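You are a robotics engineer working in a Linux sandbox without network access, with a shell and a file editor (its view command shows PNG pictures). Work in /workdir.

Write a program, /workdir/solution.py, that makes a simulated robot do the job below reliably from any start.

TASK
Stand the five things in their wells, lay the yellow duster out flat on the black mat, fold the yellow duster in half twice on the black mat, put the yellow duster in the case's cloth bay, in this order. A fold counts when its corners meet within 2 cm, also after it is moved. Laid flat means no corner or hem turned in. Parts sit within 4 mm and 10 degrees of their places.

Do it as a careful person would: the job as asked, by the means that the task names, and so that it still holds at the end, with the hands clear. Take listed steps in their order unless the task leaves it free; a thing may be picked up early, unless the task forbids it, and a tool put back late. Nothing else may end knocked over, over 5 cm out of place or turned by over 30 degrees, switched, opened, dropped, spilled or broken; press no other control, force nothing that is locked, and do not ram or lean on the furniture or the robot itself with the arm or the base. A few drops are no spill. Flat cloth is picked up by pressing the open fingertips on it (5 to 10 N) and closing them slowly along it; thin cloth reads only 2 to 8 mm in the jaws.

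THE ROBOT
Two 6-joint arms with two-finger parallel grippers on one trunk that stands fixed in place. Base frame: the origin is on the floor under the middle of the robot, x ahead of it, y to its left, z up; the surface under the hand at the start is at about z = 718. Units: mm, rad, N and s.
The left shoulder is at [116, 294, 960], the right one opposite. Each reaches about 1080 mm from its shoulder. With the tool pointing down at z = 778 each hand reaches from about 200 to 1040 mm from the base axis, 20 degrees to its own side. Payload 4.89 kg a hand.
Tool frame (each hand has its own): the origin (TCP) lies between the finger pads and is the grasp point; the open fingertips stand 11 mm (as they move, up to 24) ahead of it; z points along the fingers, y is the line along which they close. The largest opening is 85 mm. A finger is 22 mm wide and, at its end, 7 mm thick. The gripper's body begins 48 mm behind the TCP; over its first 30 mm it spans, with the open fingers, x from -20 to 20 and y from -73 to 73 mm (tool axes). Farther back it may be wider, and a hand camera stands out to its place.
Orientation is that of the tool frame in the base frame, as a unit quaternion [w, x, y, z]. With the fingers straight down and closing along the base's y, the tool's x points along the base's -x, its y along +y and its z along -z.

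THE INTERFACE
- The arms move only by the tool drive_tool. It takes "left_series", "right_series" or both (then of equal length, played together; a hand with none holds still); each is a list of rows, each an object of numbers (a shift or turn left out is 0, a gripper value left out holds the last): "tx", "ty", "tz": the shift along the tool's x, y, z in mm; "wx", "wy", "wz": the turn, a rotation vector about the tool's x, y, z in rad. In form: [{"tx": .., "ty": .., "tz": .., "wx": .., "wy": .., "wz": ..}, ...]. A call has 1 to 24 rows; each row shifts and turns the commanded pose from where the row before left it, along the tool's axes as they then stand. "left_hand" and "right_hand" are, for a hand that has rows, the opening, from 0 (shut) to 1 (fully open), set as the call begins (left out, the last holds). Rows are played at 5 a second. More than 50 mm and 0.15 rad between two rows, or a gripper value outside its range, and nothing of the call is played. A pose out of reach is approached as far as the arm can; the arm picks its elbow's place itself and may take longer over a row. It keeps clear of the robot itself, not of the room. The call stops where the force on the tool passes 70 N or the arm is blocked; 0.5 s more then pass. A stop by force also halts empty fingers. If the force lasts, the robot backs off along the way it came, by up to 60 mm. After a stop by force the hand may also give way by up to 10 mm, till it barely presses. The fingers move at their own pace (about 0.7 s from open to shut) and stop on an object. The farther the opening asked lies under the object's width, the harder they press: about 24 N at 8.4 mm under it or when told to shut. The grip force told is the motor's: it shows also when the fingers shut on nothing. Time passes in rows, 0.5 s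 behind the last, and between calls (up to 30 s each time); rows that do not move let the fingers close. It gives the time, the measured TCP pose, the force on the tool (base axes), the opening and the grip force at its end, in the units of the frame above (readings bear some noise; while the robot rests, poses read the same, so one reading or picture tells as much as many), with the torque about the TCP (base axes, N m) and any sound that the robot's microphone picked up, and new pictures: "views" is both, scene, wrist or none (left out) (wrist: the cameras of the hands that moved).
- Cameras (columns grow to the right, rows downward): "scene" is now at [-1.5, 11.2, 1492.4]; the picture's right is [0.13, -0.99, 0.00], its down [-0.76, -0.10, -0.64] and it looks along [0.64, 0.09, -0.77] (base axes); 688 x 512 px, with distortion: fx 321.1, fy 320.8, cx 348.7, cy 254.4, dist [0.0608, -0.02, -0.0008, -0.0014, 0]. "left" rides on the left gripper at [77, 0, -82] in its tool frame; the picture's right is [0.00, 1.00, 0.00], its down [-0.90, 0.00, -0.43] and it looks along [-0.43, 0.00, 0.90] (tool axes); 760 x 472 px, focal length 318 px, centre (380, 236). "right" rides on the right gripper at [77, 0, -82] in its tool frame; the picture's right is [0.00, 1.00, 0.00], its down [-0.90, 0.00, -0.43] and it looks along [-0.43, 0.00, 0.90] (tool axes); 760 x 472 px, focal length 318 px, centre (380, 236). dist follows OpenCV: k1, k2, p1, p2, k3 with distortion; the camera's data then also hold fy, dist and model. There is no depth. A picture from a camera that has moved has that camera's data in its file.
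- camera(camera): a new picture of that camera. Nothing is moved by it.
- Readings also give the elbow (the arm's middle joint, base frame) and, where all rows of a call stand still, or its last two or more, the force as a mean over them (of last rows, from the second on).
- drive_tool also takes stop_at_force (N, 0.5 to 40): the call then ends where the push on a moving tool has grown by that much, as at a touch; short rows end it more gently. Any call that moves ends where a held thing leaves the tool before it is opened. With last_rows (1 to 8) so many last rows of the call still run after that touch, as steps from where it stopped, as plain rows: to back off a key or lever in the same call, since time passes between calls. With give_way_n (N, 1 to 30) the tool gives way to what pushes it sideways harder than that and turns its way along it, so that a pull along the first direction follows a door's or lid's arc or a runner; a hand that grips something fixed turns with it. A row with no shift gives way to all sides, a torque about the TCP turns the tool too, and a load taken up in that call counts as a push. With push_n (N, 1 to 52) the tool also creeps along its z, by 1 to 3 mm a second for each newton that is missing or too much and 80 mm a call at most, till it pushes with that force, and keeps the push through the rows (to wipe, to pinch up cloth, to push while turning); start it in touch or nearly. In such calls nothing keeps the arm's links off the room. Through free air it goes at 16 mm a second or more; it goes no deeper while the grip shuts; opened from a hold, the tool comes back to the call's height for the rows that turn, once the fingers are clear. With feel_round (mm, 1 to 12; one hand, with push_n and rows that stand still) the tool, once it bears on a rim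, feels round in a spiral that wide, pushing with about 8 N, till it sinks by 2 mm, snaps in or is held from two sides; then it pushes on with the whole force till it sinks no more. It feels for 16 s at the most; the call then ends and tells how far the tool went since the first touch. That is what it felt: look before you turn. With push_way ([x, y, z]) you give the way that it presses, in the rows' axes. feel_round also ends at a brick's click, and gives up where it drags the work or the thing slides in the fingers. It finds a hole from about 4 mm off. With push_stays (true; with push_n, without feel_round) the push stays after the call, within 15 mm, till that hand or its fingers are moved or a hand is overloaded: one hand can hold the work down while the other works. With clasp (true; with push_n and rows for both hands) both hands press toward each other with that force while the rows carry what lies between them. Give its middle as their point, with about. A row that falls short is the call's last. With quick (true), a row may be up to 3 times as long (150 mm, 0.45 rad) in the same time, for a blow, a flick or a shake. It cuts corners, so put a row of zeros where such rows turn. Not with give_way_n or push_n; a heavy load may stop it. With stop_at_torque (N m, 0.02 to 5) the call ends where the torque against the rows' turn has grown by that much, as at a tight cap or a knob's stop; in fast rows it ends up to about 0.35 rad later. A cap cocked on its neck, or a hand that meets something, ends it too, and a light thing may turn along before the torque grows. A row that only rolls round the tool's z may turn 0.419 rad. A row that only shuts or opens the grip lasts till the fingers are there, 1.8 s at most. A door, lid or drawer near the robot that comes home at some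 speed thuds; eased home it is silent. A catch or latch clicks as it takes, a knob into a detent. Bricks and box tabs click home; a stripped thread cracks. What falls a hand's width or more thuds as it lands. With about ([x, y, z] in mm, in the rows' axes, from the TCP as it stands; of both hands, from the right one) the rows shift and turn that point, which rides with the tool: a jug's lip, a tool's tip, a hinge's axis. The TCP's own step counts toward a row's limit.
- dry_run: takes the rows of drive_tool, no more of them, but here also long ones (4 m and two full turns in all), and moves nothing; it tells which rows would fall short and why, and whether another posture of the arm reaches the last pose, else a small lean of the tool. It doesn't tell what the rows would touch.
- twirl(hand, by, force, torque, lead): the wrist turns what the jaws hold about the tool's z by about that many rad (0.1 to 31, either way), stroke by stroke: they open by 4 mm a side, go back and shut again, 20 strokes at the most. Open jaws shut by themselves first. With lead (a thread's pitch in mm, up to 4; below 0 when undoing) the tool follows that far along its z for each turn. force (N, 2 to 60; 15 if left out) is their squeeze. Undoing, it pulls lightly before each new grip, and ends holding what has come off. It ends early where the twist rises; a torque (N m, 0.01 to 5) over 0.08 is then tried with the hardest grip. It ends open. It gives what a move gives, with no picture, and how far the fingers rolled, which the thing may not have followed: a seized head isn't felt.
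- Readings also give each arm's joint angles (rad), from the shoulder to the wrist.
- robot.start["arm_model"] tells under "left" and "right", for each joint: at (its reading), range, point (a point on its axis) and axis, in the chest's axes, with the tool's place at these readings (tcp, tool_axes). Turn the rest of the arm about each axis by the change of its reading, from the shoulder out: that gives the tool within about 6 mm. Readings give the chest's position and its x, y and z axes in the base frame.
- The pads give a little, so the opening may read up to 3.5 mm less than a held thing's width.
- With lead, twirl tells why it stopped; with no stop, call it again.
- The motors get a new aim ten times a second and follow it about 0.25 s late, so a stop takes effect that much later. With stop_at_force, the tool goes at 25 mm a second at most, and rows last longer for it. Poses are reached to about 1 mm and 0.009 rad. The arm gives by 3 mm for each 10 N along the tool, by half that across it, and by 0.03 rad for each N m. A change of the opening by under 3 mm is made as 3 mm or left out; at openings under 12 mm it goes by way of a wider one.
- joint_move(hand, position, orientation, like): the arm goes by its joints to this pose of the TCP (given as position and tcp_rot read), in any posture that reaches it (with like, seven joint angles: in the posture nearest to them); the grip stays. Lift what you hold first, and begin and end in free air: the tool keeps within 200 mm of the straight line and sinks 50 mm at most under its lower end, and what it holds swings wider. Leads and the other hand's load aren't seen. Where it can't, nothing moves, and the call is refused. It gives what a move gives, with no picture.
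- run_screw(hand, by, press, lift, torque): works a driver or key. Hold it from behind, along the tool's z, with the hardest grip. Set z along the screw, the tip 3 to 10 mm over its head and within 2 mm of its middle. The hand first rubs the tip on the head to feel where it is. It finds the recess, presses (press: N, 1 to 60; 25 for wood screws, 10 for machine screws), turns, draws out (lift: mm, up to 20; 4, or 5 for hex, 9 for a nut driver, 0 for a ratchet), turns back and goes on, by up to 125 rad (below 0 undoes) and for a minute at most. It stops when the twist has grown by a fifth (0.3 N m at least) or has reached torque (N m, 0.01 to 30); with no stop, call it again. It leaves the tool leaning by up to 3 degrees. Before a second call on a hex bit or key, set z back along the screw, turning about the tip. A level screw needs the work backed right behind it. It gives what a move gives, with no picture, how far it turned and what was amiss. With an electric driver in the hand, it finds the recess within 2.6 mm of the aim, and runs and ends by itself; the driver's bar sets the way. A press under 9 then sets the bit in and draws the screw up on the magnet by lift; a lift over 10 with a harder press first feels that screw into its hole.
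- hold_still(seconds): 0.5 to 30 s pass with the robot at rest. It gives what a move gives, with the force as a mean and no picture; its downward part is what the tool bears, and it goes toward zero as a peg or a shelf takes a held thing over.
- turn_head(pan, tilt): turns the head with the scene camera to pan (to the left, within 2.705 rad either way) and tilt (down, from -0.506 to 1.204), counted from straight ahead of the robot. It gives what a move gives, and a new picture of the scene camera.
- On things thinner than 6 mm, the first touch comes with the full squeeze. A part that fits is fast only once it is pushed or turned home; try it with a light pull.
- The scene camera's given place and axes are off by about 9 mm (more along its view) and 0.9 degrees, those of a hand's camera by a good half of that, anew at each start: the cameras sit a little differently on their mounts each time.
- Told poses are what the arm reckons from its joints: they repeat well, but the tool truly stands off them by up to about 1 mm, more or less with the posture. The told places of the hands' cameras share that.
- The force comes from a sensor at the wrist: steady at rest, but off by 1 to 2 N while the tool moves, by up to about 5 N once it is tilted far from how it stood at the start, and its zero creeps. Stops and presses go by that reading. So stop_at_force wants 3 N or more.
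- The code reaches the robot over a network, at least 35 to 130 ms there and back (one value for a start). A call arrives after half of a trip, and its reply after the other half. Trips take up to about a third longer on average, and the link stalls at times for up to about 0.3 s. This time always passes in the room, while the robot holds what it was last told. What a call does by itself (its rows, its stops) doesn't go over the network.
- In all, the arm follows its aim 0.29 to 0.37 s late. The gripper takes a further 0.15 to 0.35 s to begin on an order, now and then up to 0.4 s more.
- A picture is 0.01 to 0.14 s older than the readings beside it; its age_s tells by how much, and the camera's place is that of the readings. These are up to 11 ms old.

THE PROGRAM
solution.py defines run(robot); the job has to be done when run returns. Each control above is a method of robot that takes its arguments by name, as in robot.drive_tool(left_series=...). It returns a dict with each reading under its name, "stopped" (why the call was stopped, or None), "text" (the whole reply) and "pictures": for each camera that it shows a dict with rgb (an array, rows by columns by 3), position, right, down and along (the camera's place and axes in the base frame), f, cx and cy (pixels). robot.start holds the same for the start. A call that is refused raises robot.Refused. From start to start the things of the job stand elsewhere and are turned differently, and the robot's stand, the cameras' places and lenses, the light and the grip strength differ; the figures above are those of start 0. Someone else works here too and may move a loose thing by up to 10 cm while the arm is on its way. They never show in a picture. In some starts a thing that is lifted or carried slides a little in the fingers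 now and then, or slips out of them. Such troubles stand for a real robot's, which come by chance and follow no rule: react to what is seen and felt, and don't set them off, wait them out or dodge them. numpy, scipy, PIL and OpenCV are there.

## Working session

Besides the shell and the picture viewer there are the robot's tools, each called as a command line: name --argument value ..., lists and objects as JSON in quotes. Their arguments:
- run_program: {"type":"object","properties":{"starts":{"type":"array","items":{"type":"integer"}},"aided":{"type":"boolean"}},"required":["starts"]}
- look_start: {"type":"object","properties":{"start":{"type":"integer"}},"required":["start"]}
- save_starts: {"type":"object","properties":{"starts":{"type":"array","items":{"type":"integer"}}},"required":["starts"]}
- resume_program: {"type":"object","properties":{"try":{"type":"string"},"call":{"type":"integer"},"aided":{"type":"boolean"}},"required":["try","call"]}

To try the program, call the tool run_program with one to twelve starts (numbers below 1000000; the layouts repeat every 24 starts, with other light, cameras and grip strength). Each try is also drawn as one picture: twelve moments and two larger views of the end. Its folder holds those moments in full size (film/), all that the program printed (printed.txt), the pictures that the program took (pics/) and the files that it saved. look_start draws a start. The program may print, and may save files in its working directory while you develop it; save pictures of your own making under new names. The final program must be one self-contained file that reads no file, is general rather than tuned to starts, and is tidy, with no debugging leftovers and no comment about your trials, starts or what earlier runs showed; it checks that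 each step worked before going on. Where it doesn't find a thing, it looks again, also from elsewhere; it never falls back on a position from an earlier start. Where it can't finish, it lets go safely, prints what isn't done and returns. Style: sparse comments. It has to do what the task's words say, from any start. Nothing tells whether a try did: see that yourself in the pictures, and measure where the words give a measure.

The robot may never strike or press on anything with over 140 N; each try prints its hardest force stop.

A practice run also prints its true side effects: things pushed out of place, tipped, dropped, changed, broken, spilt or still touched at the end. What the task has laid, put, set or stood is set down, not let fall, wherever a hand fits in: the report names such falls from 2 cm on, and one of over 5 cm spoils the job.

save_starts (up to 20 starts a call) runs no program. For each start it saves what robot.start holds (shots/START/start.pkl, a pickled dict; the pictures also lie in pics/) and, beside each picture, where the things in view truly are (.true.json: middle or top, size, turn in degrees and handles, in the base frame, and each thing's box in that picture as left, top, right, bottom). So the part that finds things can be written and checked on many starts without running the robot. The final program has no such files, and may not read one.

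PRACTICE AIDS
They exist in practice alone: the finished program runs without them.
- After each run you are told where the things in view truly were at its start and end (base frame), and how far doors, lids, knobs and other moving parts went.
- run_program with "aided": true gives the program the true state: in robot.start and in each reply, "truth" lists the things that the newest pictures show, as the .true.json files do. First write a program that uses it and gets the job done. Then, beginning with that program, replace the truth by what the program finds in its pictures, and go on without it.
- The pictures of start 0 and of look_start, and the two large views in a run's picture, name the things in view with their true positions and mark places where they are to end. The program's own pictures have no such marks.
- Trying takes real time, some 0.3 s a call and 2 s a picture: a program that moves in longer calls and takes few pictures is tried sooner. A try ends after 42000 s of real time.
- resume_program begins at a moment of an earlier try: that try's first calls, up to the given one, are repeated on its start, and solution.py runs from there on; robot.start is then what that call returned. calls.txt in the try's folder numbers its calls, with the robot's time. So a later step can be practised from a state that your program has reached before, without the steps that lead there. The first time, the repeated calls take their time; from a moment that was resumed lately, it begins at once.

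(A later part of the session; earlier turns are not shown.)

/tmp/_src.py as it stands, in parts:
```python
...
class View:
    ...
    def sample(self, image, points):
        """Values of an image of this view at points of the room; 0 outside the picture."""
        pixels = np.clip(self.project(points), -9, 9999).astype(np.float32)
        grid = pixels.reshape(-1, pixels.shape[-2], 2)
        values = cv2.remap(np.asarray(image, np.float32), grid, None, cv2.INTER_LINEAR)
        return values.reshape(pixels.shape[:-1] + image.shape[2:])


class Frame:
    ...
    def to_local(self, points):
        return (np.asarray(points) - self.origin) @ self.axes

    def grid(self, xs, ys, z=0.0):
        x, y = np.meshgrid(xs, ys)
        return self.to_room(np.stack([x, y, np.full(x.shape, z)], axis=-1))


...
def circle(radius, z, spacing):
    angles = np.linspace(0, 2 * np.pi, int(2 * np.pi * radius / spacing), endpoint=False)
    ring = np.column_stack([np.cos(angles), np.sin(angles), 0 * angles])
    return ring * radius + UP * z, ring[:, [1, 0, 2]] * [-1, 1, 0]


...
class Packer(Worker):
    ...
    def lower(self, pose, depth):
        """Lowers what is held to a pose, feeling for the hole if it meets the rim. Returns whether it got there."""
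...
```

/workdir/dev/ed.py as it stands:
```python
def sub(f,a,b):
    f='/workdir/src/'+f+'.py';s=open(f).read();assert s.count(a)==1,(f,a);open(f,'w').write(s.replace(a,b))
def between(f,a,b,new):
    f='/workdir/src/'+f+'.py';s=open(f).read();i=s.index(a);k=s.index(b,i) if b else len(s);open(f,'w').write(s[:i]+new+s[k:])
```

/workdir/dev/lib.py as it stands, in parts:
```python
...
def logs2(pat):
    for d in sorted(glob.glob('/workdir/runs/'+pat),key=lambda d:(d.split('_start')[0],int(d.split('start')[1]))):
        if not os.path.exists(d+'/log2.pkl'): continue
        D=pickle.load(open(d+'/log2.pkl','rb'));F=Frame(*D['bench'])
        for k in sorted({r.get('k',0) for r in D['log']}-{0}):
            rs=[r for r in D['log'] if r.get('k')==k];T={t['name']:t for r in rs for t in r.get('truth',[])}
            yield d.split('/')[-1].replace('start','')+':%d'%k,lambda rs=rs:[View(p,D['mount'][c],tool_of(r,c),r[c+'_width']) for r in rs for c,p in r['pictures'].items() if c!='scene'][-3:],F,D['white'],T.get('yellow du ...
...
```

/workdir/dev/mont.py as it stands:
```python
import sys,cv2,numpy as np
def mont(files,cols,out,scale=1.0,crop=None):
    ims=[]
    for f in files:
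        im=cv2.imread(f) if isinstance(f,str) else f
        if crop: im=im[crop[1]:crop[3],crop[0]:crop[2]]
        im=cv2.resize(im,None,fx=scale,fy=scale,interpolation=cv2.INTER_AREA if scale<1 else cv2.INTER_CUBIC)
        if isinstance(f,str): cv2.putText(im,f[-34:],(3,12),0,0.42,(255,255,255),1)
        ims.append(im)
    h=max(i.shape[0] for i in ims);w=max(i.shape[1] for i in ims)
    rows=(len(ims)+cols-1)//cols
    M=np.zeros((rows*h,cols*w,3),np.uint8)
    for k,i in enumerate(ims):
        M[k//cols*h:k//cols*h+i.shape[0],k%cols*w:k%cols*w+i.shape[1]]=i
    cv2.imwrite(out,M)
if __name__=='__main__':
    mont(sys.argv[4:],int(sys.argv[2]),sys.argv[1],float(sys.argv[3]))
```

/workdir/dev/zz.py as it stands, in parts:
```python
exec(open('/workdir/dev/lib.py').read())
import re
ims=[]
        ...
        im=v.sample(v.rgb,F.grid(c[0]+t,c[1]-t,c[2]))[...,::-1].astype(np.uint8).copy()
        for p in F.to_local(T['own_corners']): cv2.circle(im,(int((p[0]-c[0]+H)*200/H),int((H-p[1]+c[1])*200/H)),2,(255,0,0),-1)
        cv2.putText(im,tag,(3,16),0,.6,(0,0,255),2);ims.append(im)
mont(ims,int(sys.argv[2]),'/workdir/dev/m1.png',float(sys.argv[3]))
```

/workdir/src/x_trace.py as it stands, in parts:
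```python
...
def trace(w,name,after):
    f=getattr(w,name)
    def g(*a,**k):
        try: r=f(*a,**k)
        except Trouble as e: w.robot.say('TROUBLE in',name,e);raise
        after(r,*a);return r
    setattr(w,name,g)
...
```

run_program --starts '[119,107,118,104,103,100,2005,2011,2009,2021,2024,2028]' --aided true

```text
start 119: the program ran to its end; ended at 3317 s after 1345 calls; force stops 0; side effects: none; picture: runs/031_start119/film.png
truly, at the start (base frame, mm): brass slide middle [865.0, 809.0, 743.0], turned -103.0 degrees; fret paste tin middle [773.0, 630.0, 745.0], turned -133.0 degrees; pocket tuner middle [662.0, 612.0, 744.0], turned -35.0 degrees; gloss cleaner bottle middle [748.0, 551.0, 768.0], turned 166.0 degrees; string oil bottle middle [618.0, 515.0, 759.0], turned 108.0 degrees; yellow duster middle [649.0, 183.0, 731.0], its own corners [[601.0, 102.0, 714.0], [660.0, 188.0, 716.0], [744.0, 272.0, 714.0], [647.0, 107.0, 718.0]], 28% lying open; black mat top [592.0, 158.0, 714.0], turned 51.0 degrees; case's cloth bay top [847.0, 421.0, 730.0], turned -129.0 degrees; coiled lead middle [892.0, -91.0, 1274.0], turned -129.0 degrees; coiled lead middle [914.0, -223.0, 1124.0], turned -39.0 degrees
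truly, at the end (base frame, mm): brass slide middle [929.0, 541.0, 767.0], turned -173.0 degrees; fret paste tin middle [1053.0, 714.0, 734.0], turned 0.0 degrees; pocket tuner middle [901.0, 614.0, 760.0], turned 51.0 degrees; gloss cleaner bottle middle [1033.0, 550.0, 780.0], turned -175.0 degrees; string oil bottle middle [1086.0, 611.0, 747.0], turned 165.0 degrees; yellow duster middle [610.0, 192.0, 718.0], its own corners [[506.0, 190.0, 714.0], [508.0, 179.0, 715.0], [505.0, 180.0, 716.0], [508.0, 185.0, 721.0]], 27% lying open; black mat top [592.0, 158.0, 714.0], turned 51.0 degrees; case's cloth bay top [847.0, 421.0, 730.0], turned -129.0 degrees; coiled lead middle [892.0, -91.0, 1274.0], turned -129.0 degrees
truly, parts that move: cassette winder crank turns from 0 (shut) to 360 (open) degrees: -0 at the start, -0 to -0 on the way, -0 at the end
Looking again: something has been moved.
Looking again: something has been moved.
Looking again: something has been moved.
Looking again: something has been moved.
Looking again: something has been moved.
Looking again: something has been moved.
Looking again: something has been moved.
PACK not in its well: cleaner, oil, tuner, tin, slide

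start 107: the program ran to its end; ended at 1031 s after 467 calls; force stops 0; side effects: none; picture: runs/031_start107/film.png
truly, at the start (base frame, mm): brass slide middle [749.0, 698.0, 759.0], turned 139.0 degrees; fret paste tin middle [741.0, 602.0, 761.0], turned -162.0 degrees; pocket tuner middle [574.0, 479.0, 764.0], turned -37.0 degrees; gloss cleaner bottle middle [692.0, 657.0, 772.0], turned -143.0 degrees; string oil bottle middle [813.0, 781.0, 755.0], turned 9.0 degrees; yellow duster middle [584.0, 224.0, 746.0], its own corners [[509.0, 204.0, 730.0], [591.0, 231.0, 735.0], [735.0, 244.0, 730.0], [543.0, 126.0, 730.0]], 32% lying open; black mat top [519.0, 198.0, 729.0], turned 42.0 degrees; case's cloth bay top [812.0, 418.0, 746.0], turned -138.0 degrees; coiled lead middle [777.0, -95.0, 1289.0], turned -138.0 degrees; coiled lead middle [777.0, -229.0, 1139.0], turned -48.0 degrees
truly, at the end (base frame, mm): brass slide middle [912.0, 524.0, 783.0], turned 118.0 degrees; fret paste tin middle [966.0, 572.0, 773.0], turned 127.0 degrees; pocket tuner middle [897.0, 601.0, 776.0], turned -138.0 degrees; gloss cleaner bottle middle [1017.0, 516.0, 796.0], turned -164.0 degrees; string oil bottle middle [966.0, 470.0, 787.0], turned -166.0 degrees; yellow duster middle [541.0, 151.0, 737.0], its own corners [[513.0, 210.0, 730.0], [459.0, 201.0, 732.0], [603.0, 213.0, 731.0], [669.0, -9.0, 730.0]], 60% lying open; black mat top [519.0, 198.0, 729.0], turned 42.0 degrees; case's cloth bay top [813.0, 418.0, 746.0], turned -138.0 degrees; coiled lead middle [777.0, -95.0, 1289.0], turned -138.0 degrees; coiled lead middle [777.0, -229.0, 1139.0], turned -48.0 degrees
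truly, parts that move: cassette winder crank turns from 0 (shut) to 360 (open) degrees: -0 at the start, -0 to -0 on the way, -0 at the end
there is no free way for the right hand
there is no free way for the right hand
there is no free way for the right hand
there is no free way for the right hand
there is no free way for the right hand
there is no free way for the right hand
there is no free way for the right hand
there is no free way for the right hand
there is no free way for the right hand
there is no free way for the right hand
there is no free way for the right hand
there is no free way for the right hand
there is no free way for the right hand
there is no free way for the right hand
there is no free way for the right hand
there is no free way for the right hand

start 118: the program ran to its end; ended at 1546 s after 623 calls; force stops 0; side effects: none; picture: runs/031_start118/film.png
truly, at the start (base frame, mm): brass slide middle [817.0, 674.0, 758.0], turned 73.0 degrees; fret paste tin middle [695.0, 428.0, 760.0], turned 113.0 degrees; pocket tuner middle [922.0, 660.0, 763.0], turned 13.0 degrees; gloss cleaner bottle middle [778.0, 503.0, 783.0], turned 126.0 degrees; string oil bottle middle [822.0, 705.0, 743.0], turned 55.0 degrees; yellow duster middle [580.0, 124.0, 747.0], its own corners [[522.0, 68.0, 729.0], [581.0, 135.0, 731.0], [696.0, 190.0, 729.0], [562.0, 54.0, 729.0]], 29% lying open; black mat top [595.0, 128.0, 728.0], turned 45.0 degrees; case's cloth bay top [876.0, 363.0, 745.0], turned -135.0 degrees; coiled lead middle [867.0, -151.0, 1288.0], turned -135.0 degrees; coiled lead middle [874.0, -285.0, 1138.0], turned -45.0 degrees
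truly, at the end (base frame, mm): brass slide middle [969.0, 475.0, 782.0], turned 50.0 degrees; fret paste tin middle [1019.0, 526.0, 772.0], turned 134.0 degrees; pocket tuner middle [950.0, 549.0, 775.0], turned 44.0 degrees; gloss cleaner bottle middle [1074.0, 473.0, 795.0], turned 135.0 degrees; string oil bottle middle [1026.0, 423.0, 786.0], turned -109.0 degrees; yellow duster middle [571.0, 147.0, 730.0], its own corners [[573.0, 368.0, 731.0], [788.0, 147.0, 729.0], [566.0, -76.0, 729.0], [376.0, 149.0, 749.0]], 98% lying open; black mat top [595.0, 128.0, 728.0], turned 45.0 degrees; case's cloth bay top [875.0, 363.0, 745.0], turned -135.0 degrees; coiled lead middle [867.0, -151.0, 1288.0], turned -135.0 degrees
truly, parts that move: cassette winder crank turns from 0 (shut) to 360 (open) degrees: -0 at the start, -0 to -0 on the way, -0 at the end

start 104: the program ran to its end; ended at 1459 s after 574 calls; force stops 0; side effects: none; picture: runs/031_start104/film.png
truly, at the start (base frame, mm): brass slide middle [949.0, 611.0, 753.0], turned 122.0 degrees; fret paste tin middle [777.0, 438.0, 755.0], turned -136.0 degrees; pocket tuner middle [854.0, 463.0, 758.0], turned 30.0 degrees; gloss cleaner bottle middle [931.0, 508.0, 777.0], turned 37.0 degrees; string oil bottle middle [657.0, 271.0, 769.0], turned -177.0 degrees; yellow duster middle [682.0, 3.0, 741.0], its own corners [[608.0, -55.0, 724.0], [688.0, 4.0, 727.0], [812.0, 63.0, 724.0], [662.0, -65.0, 724.0]], 30% lying open; black mat top [650.0, -22.0, 723.0], turned 50.0 degrees; case's cloth bay top [912.0, 234.0, 740.0], turned -130.0 degrees; plectrum middle [686.0, 853.0, 763.0], turned -92.0 degrees; pick dish middle [697.0, 865.0, 768.0], turned 50.0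 degrees
truly, at the end (base frame, mm): brass slide middle [996.0, 352.0, 777.0], turned 66.0 degrees; fret paste tin middle [1044.0, 405.0, 767.0], turned -136.0 degrees; gloss cleaner bottle middle [1103.0, 357.0, 789.0], turned 34.0 degrees; string oil bottle middle [1058.0, 305.0, 781.0], turned 176.0 degrees; yellow duster middle [676.0, -22.0, 726.0], its own corners [[659.0, 192.0, 729.0], [462.0, -36.0, 724.0], [694.0, -242.0, 731.0], [793.0, -7.0, 724.0]], 93% lying open; black mat top [650.0, -22.0, 723.0], turned 50.0 degrees; case's cloth bay top [912.0, 234.0, 740.0], turned -130.0 degrees; coiled lead middle [944.0, -279.0, 1283.0], turned -130.0 degrees
truly, parts that move: cassette winder crank turns from 0 (shut) to 360 (open) degrees: -0 at the start, -0 to -0 on the way, -0 at the end

start 103: the program ran to its end; ended at 1536 s after 622 calls; force stops 0; side effects: none; picture: runs/031_start103/film.png
truly, at the start (base frame, mm): brass slide middle [944.0, 596.0, 754.0], turned -49.0 degrees; fret paste tin middle [898.0, 520.0, 756.0], turned -7.0 degrees; pocket tuner middle [983.0, 537.0, 747.0], turned -78.0 degrees; gloss cleaner bottle middle [744.0, 409.0, 779.0], turned 110.0 degrees; string oil bottle middle [711.0, 250.0, 770.0], turned -127.0 degrees; yellow duster middle [624.0, 10.0, 742.0], its own corners [[560.0, -54.0, 725.0], [627.0, 29.0, 725.0], [729.0, 54.0, 725.0], [630.0, -83.0, 726.0]], 29% lying open; black mat top [593.0, -24.0, 724.0], turned 45.0 degrees; case's cloth bay top [876.0, 209.0, 741.0], turned -135.0 degrees; coiled lead middle [863.0, -305.0, 1285.0], turned -135.0 degrees; coiled lead middle [869.0, -439.0, 1135.0], turned -45.0 degrees; plectrum middle [703.0, 846.0, 764.0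], turned -97.0 degrees; pick dish middle [716.0, 856.0, 769.0], turned 45.0 degrees
truly, at the end (base frame, mm): brass slide middle [971.0, 320.0, 778.0], turned -130.0 degrees; fret paste tin middle [1021.0, 369.0, 768.0], turned 19.0 degrees; pocket tuner middle [953.0, 395.0, 771.0], turned -135.0 degrees; gloss cleaner bottle middle [1077.0, 317.0, 791.0], turned 89.0 degrees; string oil bottle middle [1027.0, 267.0, 782.0], turned -86.0 degrees; yellow duster middle [619.0, 13.0, 729.0], its own corners [[515.0, -2.0, 726.0], [519.0, 13.0, 726.0], [516.0, 16.0, 737.0], [515.0, 2.0, 725.0]], 26% lying open; black mat top [593.0, -24.0, 724.0], turned 45.0 degrees; case's cloth bay top [876.0, 209.0, 741.0], turned -135.0 degrees; coiled lead middle [869.0, -439.0, 1135.0], turned -45.0 degrees; coiled lead middle [863.0, -305.0, 1285.0], turned -135.0 degrees
truly, parts that move: cassette winder crank turns from 0 (shut) to 360 (open) degrees: -0 at the start, -0 to -0 on the way, -0 at the end
Looking again: something has been moved.

start 100: the program ran to its end; ended at 1219 s after 493 calls; force stops 0; side effects: none; picture: runs/031_start100/film.png
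truly, at the start (base frame, mm): brass slide middle [885.0, 351.0, 760.0], turned -29.0 degrees; fret paste tin middle [1073.0, 366.0, 758.0], turned 80.0 degrees; pocket tuner middle [745.0, 300.0, 765.0], turned -163.0 degrees; gloss cleaner bottle middle [1024.0, 271.0, 784.0], turned -139.0 degrees; string oil bottle middle [942.0, 285.0, 776.0], turned -109.0 degrees; yellow duster middle [510.0, 85.0, 750.0], its own corners [[417.0, 64.0, 731.0], [510.0, 69.0, 731.0], [616.0, 48.0, 731.0], [456.0, 26.0, 731.0]], 27% lying open; black mat top [459.0, 91.0, 730.0], turned 5.0 degrees; case's cloth bay top [825.0, 92.0, 747.0], turned -175.0 degrees; coiled lead middle [490.0, -298.0, 1290.0], turned -175.0 degrees; coiled lead middle [410.0, -406.0, 1140.0], turned -85.0 degrees
truly, at the end (base frame, mm): brass slide middle [968.0, 117.0, 784.0], turned -50.0 degrees; fret paste tin middle [1039.0, 125.0, 774.0], turned 97.0 degrees; pocket tuner middle [1001.0, 187.0, 777.0], turned -175.0 degrees; gloss cleaner bottle middle [1048.0, 48.0, 796.0], turned -149.0 degrees; string oil bottle middle [978.0, 42.0, 788.0], turned -129.0 degrees; yellow duster middle [503.0, 110.0, 740.0], its own corners [[324.0, 38.0, 731.0], [453.0, 134.0, 731.0], [644.0, 96.0, 731.0], [521.0, 56.0, 731.0]], 39% lying open; black mat top [459.0, 91.0, 730.0], turned 5.0 degrees; case's cloth bay top [825.0, 92.0, 747.0], turned -175.0 degrees; coiled lead middle [410.0, -406.0, 1140.0], turned -85.0 degrees; coiled lead middle [490.0, -298.0, 1290.0], turned -175.0 degrees
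truly, parts that move: cassette winder crank turns from 0 (shut) to 360 (open) degrees: -0 at the start, -0 to -0 on the way, -0 at the end
Looking again: the tuner was missed.
there is no free way for the right hand
there is no free way for the right hand
there is no free way for the right hand
there is no free way for the right hand
there is no free way for the right hand
there is no free way for the right hand
there is no free way for the right hand
there is no free way for the right hand
there is no free way for the right hand
there is no free way for the right hand
there is no free way for the right hand
there is no free way for the right hand
there is no free way for the right hand
there is no free way for the right hand
there is no free way for the right hand
there is no free way for the right hand
there is no free way for the right hand
there is no free way for the right hand
there is no free way for the right hand
there is no free way for the right hand
there is no free way for the right hand
there is no free way for the right hand
there is no free way for the right hand

start 2005: the program ran to its end; ended at 1742 s after 805 calls; force stops 0; side effects: none; picture: runs/031_start2005/film.png
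truly, at the start (base frame, mm): brass slide middle [819.0, 769.0, 770.0], turned 144.0 degrees; fret paste tin middle [664.0, 574.0, 760.0], turned 18.0 degrees; pocket tuner middle [774.0, 643.0, 763.0], turned -24.0 degrees; gloss cleaner bottle middle [706.0, 699.0, 770.0], turned -59.0 degrees; string oil bottle middle [569.0, 562.0, 762.0], turned -159.0 degrees; yellow duster middle [561.0, 217.0, 747.0], its own corners [[486.0, 166.0, 729.0], [570.0, 226.0, 729.0], [679.0, 254.0, 729.0], [530.0, 159.0, 734.0]], 28% lying open; black mat top [519.0, 210.0, 728.0], turned 44.0 degrees; case's cloth bay top [806.0, 438.0, 745.0], turned -136.0 degrees; coiled lead middle [788.0, -210.0, 1138.0], turned -46.0 degrees; coiled lead middle [784.0, -76.0, 1288.0], turned -136.0 degrees
truly, at the end (base frame, mm): brass slide middle [1043.0, 408.0, 779.0], turned 113.0 degrees; fret paste tin middle [1110.0, 433.0, 767.0], turned -6.0 degrees; pocket tuner middle [1040.0, 554.0, 752.0], turned -79.0 degrees; gloss cleaner bottle middle [1137.0, 361.0, 786.0], turned 84.0 degrees; string oil bottle middle [1071.0, 337.0, 779.0], turned 169.0 degrees; yellow duster middle [513.0, 174.0, 734.0], its own corners [[332.0, 271.0, 729.0], [540.0, 319.0, 732.0], [694.0, 56.0, 729.0], [518.0, 248.0, 738.0]], 54% lying open; black mat top [519.0, 210.0, 728.0], turned 44.0 degrees; case's cloth bay top [908.0, 352.0, 744.0], turned -161.0 degrees; coiled lead middle [784.0, -76.0, 1288.0], turned -136.0 degrees
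truly, parts that move: cassette winder crank turns from 0 (shut) to 360 (open) degrees: -0 at the start, -0 to -0 on the way, -0 at the end
Looking again: there is no free way for the left hand.
Looking again: there is no free way for the left hand.
Looking again: what is left can't be reached.
solution.py:1719: RuntimeWarning: invalid value encountered in arccos
  trace(w,'find',lambda r,v,n,*a:R.say('found',n,round(r[0],2),*(r0(w.bench.to_local(r[1].middle)),'tilt',r0(np.degrees(np.arccos(r[1].axes[2,2]))),'err',err(r[1]),r[1].sunk) if r[1] else ()))
solution.py:1692: RuntimeWarning: invalid value encountered in cast
  def r0(v): return np.round(np.asarray(v,float)).astype(int).tolist()
Looking again: what is left can't be reached.
Looking again: what is left can't be reached.
Looking again: what is left can't be reached.
Looking again: what is left can't be reached.
Looking again: what is left can't be reached.
PACK not in its well: cleaner, oil, tuner
there is no free way for the right hand
there is no free way for the right hand
there is no free way for the right hand
there is no free way for the right hand
there is no free way for the right hand
there is no free way for the right hand
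there is no free way for the right hand
there is no free way for the right hand
there is no free way for the right hand
there is no free way for the right hand
there is no free way for the right hand
there is no free way for the right hand
there is no free way for the right hand
there is no free way for the right hand
there is no free way for the right hand
there is no free way for the right hand
there is no free way for the right hand
there is no free way for the right hand
there is no free way for the right hand
there is no free way for the right hand
there is no free way for the right hand
there is no free way for the right hand

start 2011: the program ran to its end; ended at 1597 s after 590 calls; force stops 0; side effects: none; picture: runs/031_start2011/film.png
truly, at the start (base frame, mm): brass slide middle [828.0, 182.0, 760.0], turned -76.0 degrees; fret paste tin middle [875.0, 287.0, 750.0], turned -55.0 degrees; pocket tuner middle [709.0, 140.0, 753.0], turned 137.0 degrees; gloss cleaner bottle middle [1013.0, 349.0, 760.0], turned -85.0 degrees; string oil bottle middle [697.0, 60.0, 764.0], turned 64.0 degrees; yellow duster middle [600.0, -179.0, 734.0], its own corners [[518.0, -243.0, 719.0], [579.0, -145.0, 719.0], [731.0, -124.0, 719.0], [604.0, -278.0, 719.0]], 32% lying open; black mat top [574.0, -197.0, 718.0], turned 39.0 degrees; case's cloth bay top [879.0, 7.0, 735.0], turned -141.0 degrees; coiled lead middle [815.0, -504.0, 1278.0], turned -141.0 degrees; coiled lead middle [808.0, -638.0, 1128.0], turned -51.0 degrees; care case job board middle [897.0, 96.0, 724.0], turned -141.0 degrees
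truly, at the end (base frame, mm): brass slide middle [984.0, 108.0, 772.0], turned -56.0 degrees; fret paste tin middle [1039.0, 153.0, 762.0], turned -66.0 degrees; pocket tuner middle [973.0, 184.0, 765.0], turned 38.0 degrees; gloss cleaner bottle middle [1088.0, 93.0, 784.0], turned -146.0 degrees; string oil bottle middle [1034.0, 50.0, 776.0], turned 74.0 degrees; yellow duster middle [623.0, -169.0, 730.0], its own corners [[655.0, -153.0, 720.0], [478.0, -296.0, 719.0], [536.0, -169.0, 742.0], [695.0, -103.0, 729.0]], 42% lying open; black mat top [574.0, -197.0, 718.0], turned 39.0 degrees; case's cloth bay top [878.0, 8.0, 735.0], turned -141.0 degrees; coiled lead middle [808.0, -638.0, 1128.0], turned -51.0 degrees; coiled lead middle [815.0, -504.0, 1278.0], turned -141.0 degrees
truly, parts that move: cassette winder crank turns from 0 (shut) to 360 (open) degrees: -0 at the start, -0 to -0 on the way, -0 at the end

start 2009: the program ran to its end; ended at 1143 s after 513 calls; force stops 0; side effects: none; picture: runs/031_start2009/film.png
truly, at the start (base frame, mm): brass slide middle [928.0, 391.0, 760.0], turned 168.0 degrees; fret paste tin middle [1109.0, 370.0, 750.0], turned -97.0 degrees; pocket tuner middle [1115.0, 253.0, 753.0], turned 17.0 degrees; gloss cleaner bottle middle [869.0, 303.0, 784.0], turned -98.0 degrees; string oil bottle middle [670.0, 260.0, 776.0], turned 132.0 degrees; yellow duster middle [517.0, 94.0, 746.0], its own corners [[431.0, 64.0, 731.0], [525.0, 108.0, 731.0], [645.0, 88.0, 731.0], [476.0, 8.0, 731.0]], 31% lying open; black mat top [458.0, 104.0, 730.0], turned 6.0 degrees; case's cloth bay top [825.0, 113.0, 747.0], turned -174.0 degrees; coiled lead middle [420.0, -393.0, 1140.0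], turned -84.0 degrees; coiled lead middle [498.0, -284.0, 1290.0], turned -174.0 degrees
truly, at the end (base frame, mm): brass slide middle [967.0, 141.0, 784.0], turned 150.0 degrees; fret paste tin middle [1039.0, 149.0, 774.0], turned -109.0 degrees; pocket tuner middle [1115.0, 253.0, 753.0], turned 17.0 degrees; gloss cleaner bottle middle [1049.0, 73.0, 796.0], turned -118.0 degrees; string oil bottle middle [979.0, 64.0, 788.0], turned 154.0 degrees; yellow duster middle [486.0, 81.0, 739.0], its own corners [[288.0, -8.0, 731.0], [460.0, 169.0, 731.0], [675.0, 154.0, 731.0], [494.0, 121.0, 731.0]], 51% lying open; black mat top [458.0, 104.0, 730.0], turned 6.0 degrees; case's cloth bay top [825.0, 113.0, 747.0], turned -174.0 degrees; coiled lead middle [420.0, -393.0, 1140.0], turned -84.0 degrees; coiled lead middle [498.0, -284.0, 1290.0], turned -174.0 degrees
truly, parts that move: cassette winder crank turns from 0 (shut) to 360 (open) degrees: -0 at the start, -0 to -0 on the way, -0 at the end
Looking again: what is left can't be reached.
Looking again: what is left can't be reached.
Looking again: what is left can't be reached.
solution.py:1719: RuntimeWarning: invalid value encountered in arccos
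  trace(w,'find',lambda r,v,n,*a:R.say('found',n,round(r[0],2),*(r0(w.bench.to_local(r[1].middle)),'tilt',r0(np.degrees(np.arccos(r[1].axes[2,2]))),'err',err(r[1]),r[1].sunk) if r[1] else ()))
solution.py:1692: RuntimeWarning: invalid value encountered in cast
  def r0(v): return np.round(np.asarray(v,float)).astype(int).tolist()
Looking again: what is left can't be reached.
Looking again: what is left can't be reached.
Looking again: what is left can't be reached.
Looking again: what is left can't be reached.
Looking again: what is left can't be reached.
Looking again: what is left can't be reached.
Looking again: what is left can't be reached.
PACK not in its well: tuner
there is no free way for the right hand
there is no free way for the right hand
there is no free way for the right hand
there is no free way for the right hand
there is no free way for the right hand
there is no free way for the right hand
there is no free way for the right hand
there is no free way for the right hand
there is no free way for the right hand
there is no free way for the right hand
there is no free way for the right hand
there is no free way for the right hand
there is no free way for the right hand
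there is no free way for the right hand
there is no free way for the right hand
there is no free way for the right hand
there is no free way for the right hand
there is no free way for the right hand
there is no free way for the right hand
there is no free way for the right hand
there is no free way for the right hand

start 2021: the program ran to its end; ended at 1893 s after 810 calls; force stops 0; side effects: none; picture: runs/031_start2021/film.png
truly, at the start (base frame, mm): brass slide middle [967.0, 554.0, 757.0], turned 26.0 degrees; fret paste tin middle [946.0, 464.0, 759.0], turned 176.0 degrees; pocket tuner middle [780.0, 257.0, 762.0], turned -132.0 degrees; gloss cleaner bottle middle [814.0, 308.0, 781.0], turned -123.0 degrees; string oil bottle middle [762.0, 201.0, 773.0], turned -153.0 degrees; yellow duster middle [765.0, -43.0, 746.0], its own corners [[704.0, -86.0, 728.0], [774.0, -32.0, 728.0], [891.0, 5.0, 728.0], [735.0, -96.0, 739.0]], 27% lying open; black mat top [696.0, -54.0, 727.0], turned 47.0 degrees; case's cloth bay top [970.0, 189.0, 744.0], turned -133.0 degrees
truly, at the end (base frame, mm): brass slide middle [1061.0, 303.0, 781.0], turned 25.0 degrees; fret paste tin middle [1110.0, 354.0, 771.0], turned 116.0 degrees; gloss cleaner bottle middle [780.0, 258.0, 781.0], turned -133.0 degrees; string oil bottle middle [1119.0, 251.0, 785.0], turned 77.0 degrees; yellow duster middle [710.0, -54.0, 729.0], its own corners [[487.0, -60.0, 729.0], [702.0, 163.0, 728.0], [920.0, -39.0, 728.0], [712.0, -273.0, 728.0]], 97% lying open; black mat top [696.0, -54.0, 727.0], turned 47.0 degrees; case's cloth bay top [970.0, 189.0, 744.0], turned -133.0 degrees; coiled lead middle [976.0, -326.0, 1287.0], turned -133.0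 degrees
truly, parts that move: cassette winder crank turns from 0 (shut) to 360 (open) degrees: -0 at the start, -0 to -0 on the way, -0 at the end
PACK not in its well: cleaner

start 2024: the program ran to its end; ended at 1572 s after 604 calls; force stops 0; side effects: none; picture: runs/031_start2024/film.png
truly, at the start (base frame, mm): brass slide middle [916.0, 573.0, 748.0], turned 122.0 degrees; fret paste tin middle [745.0, 400.0, 750.0], turned -136.0 degrees; pocket tuner middle [822.0, 425.0, 753.0], turned 30.0 degrees; gloss cleaner bottle middle [898.0, 470.0, 772.0], turned 37.0 degrees; string oil bottle middle [625.0, 233.0, 764.0], turned -177.0 degrees; yellow duster middle [650.0, -35.0, 736.0], its own corners [[575.0, -93.0, 718.0], [655.0, -34.0, 722.0], [780.0, 25.0, 718.0], [629.0, -103.0, 718.0]], 30% lying open; black mat top [618.0, -60.0, 718.0], turned 50.0 degrees; case's cloth bay top [880.0, 196.0, 735.0], turned -130.0 degrees; care case job board middle [881.0, 287.0, 724.0], turned -130.0 degrees
truly, at the end (base frame, mm): brass slide middle [965.0, 313.0, 772.0], turned 63.0 degrees; gloss cleaner bottle middle [1071.0, 320.0, 784.0], turned 51.0 degrees; string oil bottle middle [1025.0, 266.0, 776.0], turned -175.0 degrees; yellow duster middle [643.0, -42.0, 728.0], its own corners [[521.0, -194.0, 727.0], [559.0, -57.0, 728.0], [743.0, 122.0, 747.0], [683.0, -109.0, 718.0]], 41% lying open; black mat top [618.0, -60.0, 718.0], turned 50.0 degrees; case's cloth bay top [880.0, 196.0, 735.0], turned -130.0 degrees; coiled lead middle [911.0, -317.0, 1278.0], turned -130.0 degrees
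truly, parts that move: cassette winder crank turns from 0 (shut) to 360 (open) degrees: -0 at the start, -0 to -0 on the way, -0 at the end

start 2028: the program ran to its end; ended at 1384 s after 570 calls; force stops 0; side effects: none; picture: runs/031_start2028/film.png
truly, at the start (base frame, mm): brass slide middle [690.0, 524.0, 757.0], turned 160.0 degrees; fret paste tin middle [795.0, 494.0, 759.0], turned -38.0 degrees; pocket tuner middle [876.0, 707.0, 750.0], turned 89.0 degrees; gloss cleaner bottle middle [719.0, 473.0, 781.0], turned -155.0 degrees; string oil bottle middle [873.0, 589.0, 773.0], turned -28.0 degrees; yellow duster middle [603.0, 87.0, 745.0], its own corners [[544.0, 24.0, 727.0], [609.0, 96.0, 727.0], [712.0, 159.0, 727.0], [607.0, 5.0, 729.0]], 31% lying open; black mat top [588.0, 62.0, 727.0], turned 49.0 degrees; case's cloth bay top [853.0, 315.0, 744.0], turned -131.0 degrees
truly, at the end (base frame, mm): brass slide middle [939.0, 432.0, 781.0], turned 149.0 degrees; fret paste tin middle [986.0, 486.0, 771.0], turned -178.0 degrees; pocket tuner middle [915.0, 505.0, 774.0], turned 49.0 degrees; gloss cleaner bottle middle [1045.0, 436.0, 793.0], turned -114.0 degrees; string oil bottle middle [998.0, 384.0, 785.0], turned 12.0 degrees; yellow duster middle [624.0, 63.0, 735.0], its own corners [[442.0, 67.0, 733.0], [682.0, -128.0, 732.0], [686.0, 112.0, 728.0], [508.0, 182.0, 727.0]], 61% lying open; black mat top [588.0, 62.0, 727.0], turned 49.0 degrees; case's cloth bay top [853.0, 315.0, 744.0], turned -131.0 degrees; coiled lead middle [878.0, -199.0, 1287.0], turned -131.0 degrees
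```

```bash
cd /workdir
cat > dev/ct.sh <<'E'
#!/bin/bash
cd /workdir; for d in runs/$1; do echo; echo -n "${d#runs/}: "; python - $d <<'PY'
import sys,re,ast
on=False;last=''
for l in open(sys.argv[1]+'/trace.txt'):
    p=l.split(None,2)[2].strip();o=''
    if p.startswith('cloth'):
        on=True;m=re.match(r'cloth (\d+) (\S+) area (\S+) stray (\S+) (\[.*?\]) (.*)',p);T=ast.literal_eval(m[6]) or (0,0,0,(0,0));a=float(m[3])
        neat=m[2]!='None' or float(m[4])<14 or prev=='fold' if 'prev' in dir() else False
        o=' #%s:%d'%(m[1],a*100)+(('F%s s%.0f'%(m[2][0],float(m[4]))+(' t%s'%T[2] if a>.8 else ' M%.0f'%T[3][a<.4])) if neat else '')
    elif p.startswith('pinch'): o=' <'+','.join(str(x[2]) for x in ast.literal_eval(p[6:]))+'>'
    elif p.startswith('draw'): o={'90':'N','180':'W','-90':'S','0':'E'}[p.split()[1]];o=o.lower() if p.split()[2]=='-1' else o
    elif p.startswith('fold'): o=('slant' if '(False,)' in p else 'edge')+''.join(re.findall(r'\((\d+), (\d+), \(',p)[0] if '(0.6' in p else '')
    elif p.startswith('end'): o=' end '+l.split()[1]
    elif on and not p.startswith('carry'):
        if 'TROUBLE in send' in p and 'send' in last: break
        last+=p;o=' {%s %s}'%(l.split()[0],p[:70])
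    prev=p.split()[0];print(o,end='')
PY
done
E
dev/ct.sh '031_*'
```

```text
031_start100:  #1:28 <1.6>W #2:38 {173 TROUBLE in send there is no free way for the right hand} {173 TROUBLE in pinch there is no free way for the right hand} {173 TROUBLE in shake_out there is no free way for the right hand} #3:38
031_start103:  #1:29 <2.4>N #2:44 <2.4>W #3:52 <2.4,2.4>S #4:97 <2.0,2.4>N #5:100F0 s9 t14 <2.4,2.4>slant #6:51F1 s6 M18 <4.0,2.0>edge5014 #7:26F2 s9 M14 <2.4>N #8:36 <2.4>N #9:43 <2.0,2.4>S #10:97F0 s6 t18 <2.4,2.4>edge #11:51F1 s5 M32 <10.8,3.5>slant6014 #12:27FN s16 M52 <3.3,2.4>S #13:26F2 s10 M49 <2.9>N #14:25F2 s6 M49 <2.0>W #15:36 <2.4>N #16:35 <2.4>W #17:55 <2.0,2.4>N #18:76 <2.0,2.4>S #19:99FN s14 t14 <2.4,2.0>N #20:99FN s11 t17 <2.4,2.4>S #21:99 <2.4,2.4>W #22:99FN s12 t16 <2.0,2.4>w #23:101 <1.5,2.0>n #24:100F0 s6 t17 <2.4,2.9>edge #25:51F1 s3 M9 <4.4,5.9>edge6014 #26:26FN s12 M21 end t1536/2937
031_start104:  #1:30 <0.0>N #2:32 <2.0>N #3:46 <2.3>N #4:69 <2.3,2.0>W #5:77 <2.3,2.3>N #6:100F0 s3 t10 <2.3,2.3>slant #7:51F1 s3 M8 <6.7,6.7>edge508 #8:26F2 s4 M12 <3.2,4.9>S #9:25F2 s7 M21 <2.9,0.0>N #10:25F2 s7 M19 <2.0>N #11:38 <8.7>W #12:38 <3.2>N #13:37 <4.9>N #14:38FN s14 M315 <2.3,2.0>W #15:43 <1.7,2.3>S #16:38 <0.0>W #17:38 <2.3>W #18:42 <2.3,2.0>N #19:96 <3.2,2.3>W #20:99F0 s5 t14 <2.3,2.9>edge #21:51F1 s5 M12 <4.9,6.1>edge508 #22:29FN s32 M100 <2.0>W #23:39 <2.3,2.0>N #24:95 <2.3,2.3>W #25:94 end t1459/2582
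031_start107:  #1:32 <2.3,2.0>N #2:62 <2.3,2.3>S #3:98F0 s4 t10 <2.9,2.3>slant #4:50F1 s6 M9 <9.9,7.2>slant6014 #5:28FN s21 M58 <0.0>N #6:28 <2.0>N #7:34 <2.9>N #8:33 <2.3>N #9:61 {276 TROUBLE in send there is no free way for the right hand} {276 TROUBLE in pinch there is no free way for the right hand} {276 TROUBLE in shake_out there is no free way for the right hand} #10:61
031_start118:  #1:29 <7.2>N #2:32 <9.6,1.9>S #3:33 <0.7>N #4:36 <2.4>W #5:40 <2.4,2.9>S #6:39 <2.4>N #7:42 <2.4,2.4>W #8:97 <2.4,2.4>N #9:101F0 s4 t13 <2.9,5.3>edge #10:52F1 s4 M6 <4.3,6.0>edge5014 #11:29FN s20 M67 <2.9>N #12:28 <1.9>W #13:35 <2.4>W #14:43 <2.4,2.4>N #15:57 <2.4,2.4>S #16:95FN s13 t19 <2.4,2.4>W #17:99FN s12 t22 {466 STOP row 1 (left hand): the held thing left the tool; the comman [0.8,} <2.4,2.9>S #18:99FN s12 t22 <2.4,2.4>N #19:100F0 s8 t19 <2.9,3.1>slant #20:52F1 s8 M32 <12.0,6.5>edge6014 #21:31FN s74 M125 <2.4>W #22:45 <2.4,2.4>S #23:97 <2.4,2.4>N #24:99FN s12 t21 <2.9,4.8>S #25:100FN s11 t21 end t1546/2705
031_start119:  #1:28 <2.4>N #2:49 <2.4,2.4>S #3:69 <2.7,2.4>W #4:72 <2.7,2.4>S #5:99F0 s8 t16 <3.3,5.1>slant #6:52F1 s4 M16 <3.9,3.9>edge508 #7:29FN s23 M66 <3.6>N #8:29 <2.1>N #9:53 <2.4>W #10:74 <2.4,2.4>S #11:77 <2.4,2.4>S #12:98FN s12 t22 <2.4,2.4>S #13:87 <2.4,2.4>W #14:98F0 s8 t17 <3.3,2.7>edge #15:51F1 s3 M5 <5.7,4.5>slant508 #16:26F2 s5 M18 <2.4,5.7>N #17:25FN s11 M17 <9.3,2.4>S #18:25F2 s11 M16 <2.1>N #19:33 <2.4>W #20:50 <2.4,2.4>N #21:80FN s12 t27 <2.4,2.4>S #22:92FN s7 t16 <2.4,2.4>N #23:99F0 s6 t16 <4.5,3.3>edge #24:51F1 s4 M6 <5.1,3.9>edge508 #25:26F2 s7 M11 end t3317/4952
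031_start2005:  #1:27 <1.9>N #2:41 <2.3>N #3:54 {564 TROUBLE in send there is no free way for the right hand} {564 TROUBLE in pinch there is no free way for the right hand} {564 TROUBLE in shake_out there is no free way for the right hand} #4:54
031_start2009:  #1:30 <2.4>N #2:40 <2.0>N #3:45 <2.4>W #4:51 {262 TROUBLE in send there is no free way for the right hand} {262 TROUBLE in pinch there is no free way for the right hand} {262 TROUBLE in shake_out there is no free way for the right hand} #5:51
031_start2011:  #1:32 <2.3>N #2:60 <4.3,2.3>w #3:62 <3.2,2.3>w #4:63 <2.3>W #5:49 <2.3>N #6:38 <2.3>W #7:54 <2.3,2.3>n #8:77 <2.3,8.1>w #9:91FN s7 t20 <2.3,2.3>n #10:97FN s13 t16 <2.0,2.3>w #11:100F0 s5 t17 <2.3,2.3>slant #12:52F1 s11 M16 <3.5,4.3>edge5014 #13:26F2 s5 M23 <3.2>W #14:26F2 s5 M21 <5.2>N #15:25FN s7 M29 <10.4>N #16:41 <2.3>W #17:44 <1.7,2.3>n #18:73 <2.0,2.3>W #19:100FN s13 t23 <2.0,2.3>n #20:100F0 s5 t11 <2.3,2.9>edge #21:52F1 s6 M5 <5.5,4.1>edge5014 #22:27F2 s10 M20 <11.9>W #23:27F2 s10 M18 <3.2,2.3>n #24:26F2 s10 M23 <11.9>W #25:42 end t1596/2761
031_start2021:  #1:27 <2.0>s #2:46 <2.3,1.2>W #3:48 <2.3>W #4:42 <2.3,2.3>N #5:97F0 s5 t14 <2.3,2.3>slant #6:51F1 s7 M12 <6.1,4.9>slant5014 #7:32FN s57 M125 <2.3>W #8:47 <2.3,2.3>n #9:99FN s10 t20 <2.3,2.0>W #10:100FN s10 t20 <2.3,2.0>n #11:100F0 s6 t19 <2.3,2.3>slant #12:52F1 s10 M10 <2.3,3.5>edge508 #13:28FN s23 M72 <4.3>W #14:28 <2.9>W #15:28 <1.7>N #16:32 <2.3>W #17:42 <2.3,2.3>N #18:97F0 s7 t15 <2.0,2.9>W #19:97FN s10 t18 <2.3,2.3>w #20:90FN s6 t17 <2.3,2.9>n #21:90FN s6 t19 <2.3,2.3>w #22:91FN s4 t20 <2.3,2.3>n #23:97 <2.3,2.3>N #24:97 <2.3,6.1>W #25:99FN s10 t17 end t1893/3161
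031_start2024:  #1:31 <2.4>N #2:37 <2.4,2.4>S #3:100F0 s4 t9 <2.4,2.4>edge #4:52F1 s5 M10 <4.0,3.6>edge508 #5:28FN s18 M42 <2.0>N #6:52 <2.0,2.4>S #7:99F0 s6 t18 <2.4,2.8>edge #8:52F1 s3 M4 <4.8,4.8>edge5014 #9:26F2 s5 M12 <5.2,5.2>S #10:26F2 s9 M10 <2.0,0.0>N #11:25F2 s9 M11 <0.0>N #12:26F2 s10 M11 <2.0>N #13:34 <2.4>W #14:43 <2.4,2.4>S #15:99F0 s8 t16 <2.4,2.4>edge #16:51FN s11 M4 <2.4,2.4>S #17:61 <2.4,2.4>S #18:100F0 s7 t17 <3.6,3.2>edge #19:52F1 s10 M10 <3.2,4.8>edge508 #20:26F2 s7 M28 <2.0>N #21:27 <2.0>N #22:27 <2.4>W #23:32 <2.4>W #24:43 <2.8,2.4>S #25:41 end t1572/2994
031_start2028:  #1:31 <2.4>N #2:44 <2.4>W #3:67 <2.4,2.4>S #4:95 <2.4,2.4>N #5:100F0 s4 t13 <5.1,2.4>edge #6:51F1 s3 M6 <4.1,4.4>edge508 #7:26F2 s7 M21 <2.4>N #8:31 <9.2>W #9:32 <2.7>W #10:33 <4.1>W #11:52FN s12 M48 <3.1,2.4>S #12:51FN s12 M45 <2.7,2.4>S #13:51 <3.1,4.1>S #14:47 <2.4,2.4>S #15:70 <2.4,2.7>S #16:69 <2.4,2.4>S #17:98F0 s8 t17 <2.7,2.7>edge #18:50F1 s3 M15 <11.9,10.5>slant608 #19:29FN s21 M73 <2.7>W #20:28 <2.4>W #21:31 <2.7>W #22:32 <6.1>W #23:33 <9.9>W #24:50 <2.4,2.4>N #25:61 end t1384/2453
```

```bash
cd /workdir && cat dev/zz.py; cat > dev/z2.py <<'E'
exec(open('/workdir/dev/lib.py').read())
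# z2.py cols scale half run:k ...
cols,k,half=int(sys.argv[1]),float(sys.argv[2]),int(sys.argv[3]);ims=[]
for a in sys.argv[4:]:
    run,n=a.split(':');run=run.replace('_','_start')
    for name,V,F,white,T in logs2(run):
        if name==a:
            C=F.to_local(T['own_corners']);m=F.to_local(T['centre']);v=V()[min(1,len(V())-1)]
            t=np.arange(-half,half,1/k);im=v.sample(v.rgb.astype(np.float32),F.grid(m[0]+t,m[1]-t,5))
            im=np.uint8(np.clip((im-60)*255/(np.percentile(im[...,0],99)-60),0,255))[...,::-1].copy()
            for i,c in enumerate(C):
                u=(int((c[0]-m[0]+half)*k),int((m[1]-c[1]+half)*k));cv2.circle(im,u,3,[(0,0,255),(255,0,0),(255,0,255),(255,255,0)][i],-1)
            cv2.putText(im,a+' z'+str(C[:,2].round().astype(int)),(3,13),0,.45,(255,255,255));ims.append(im)
while len(ims)%cols: ims.append(ims[0]*0)
cv2.imwrite('/workdir/dev/m1.png',np.vstack([np.hstack(ims[i:i+cols]) for i in range(0,len(ims),cols)]))
E
python dev/z2.py 4 1.25 140 031_104:22 031_118:11 031_118:21 031_119:7 031_2021:13 031_2024:5 031_2024:20 031_2028:7 031_2011:13 031_2011:22 031_103:26 031_104:8
```

```text
exec(open('/workdir/dev/lib.py').read())
import re
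ims=[]
for tag,V,F,white,T in logs2(sys.argv[1]):
    if not re.search(sys.argv[4],tag): continue
    V=V();c=F.to_local(T['centre']);H=int(os.environ.get('H',125));t=np.arange(-H,H,H/200)
    for v in V[:int(os.environ.get('N',3))]:
        im=v.sample(v.rgb,F.grid(c[0]+t,c[1]-t,c[2]))[...,::-1].astype(np.uint8).copy()
        for p in F.to_local(T['own_corners']): cv2.circle(im,(int((p[0]-c[0]+H)*200/H),int((H-p[1]+c[1])*200/H)),2,(255,0,0),-1)
        cv2.putText(im,tag,(3,16),0,.6,(0,0,255),2);ims.append(im)
mont(ims,int(sys.argv[2]),'/workdir/dev/m1.png',float(sys.argv[3]))
```

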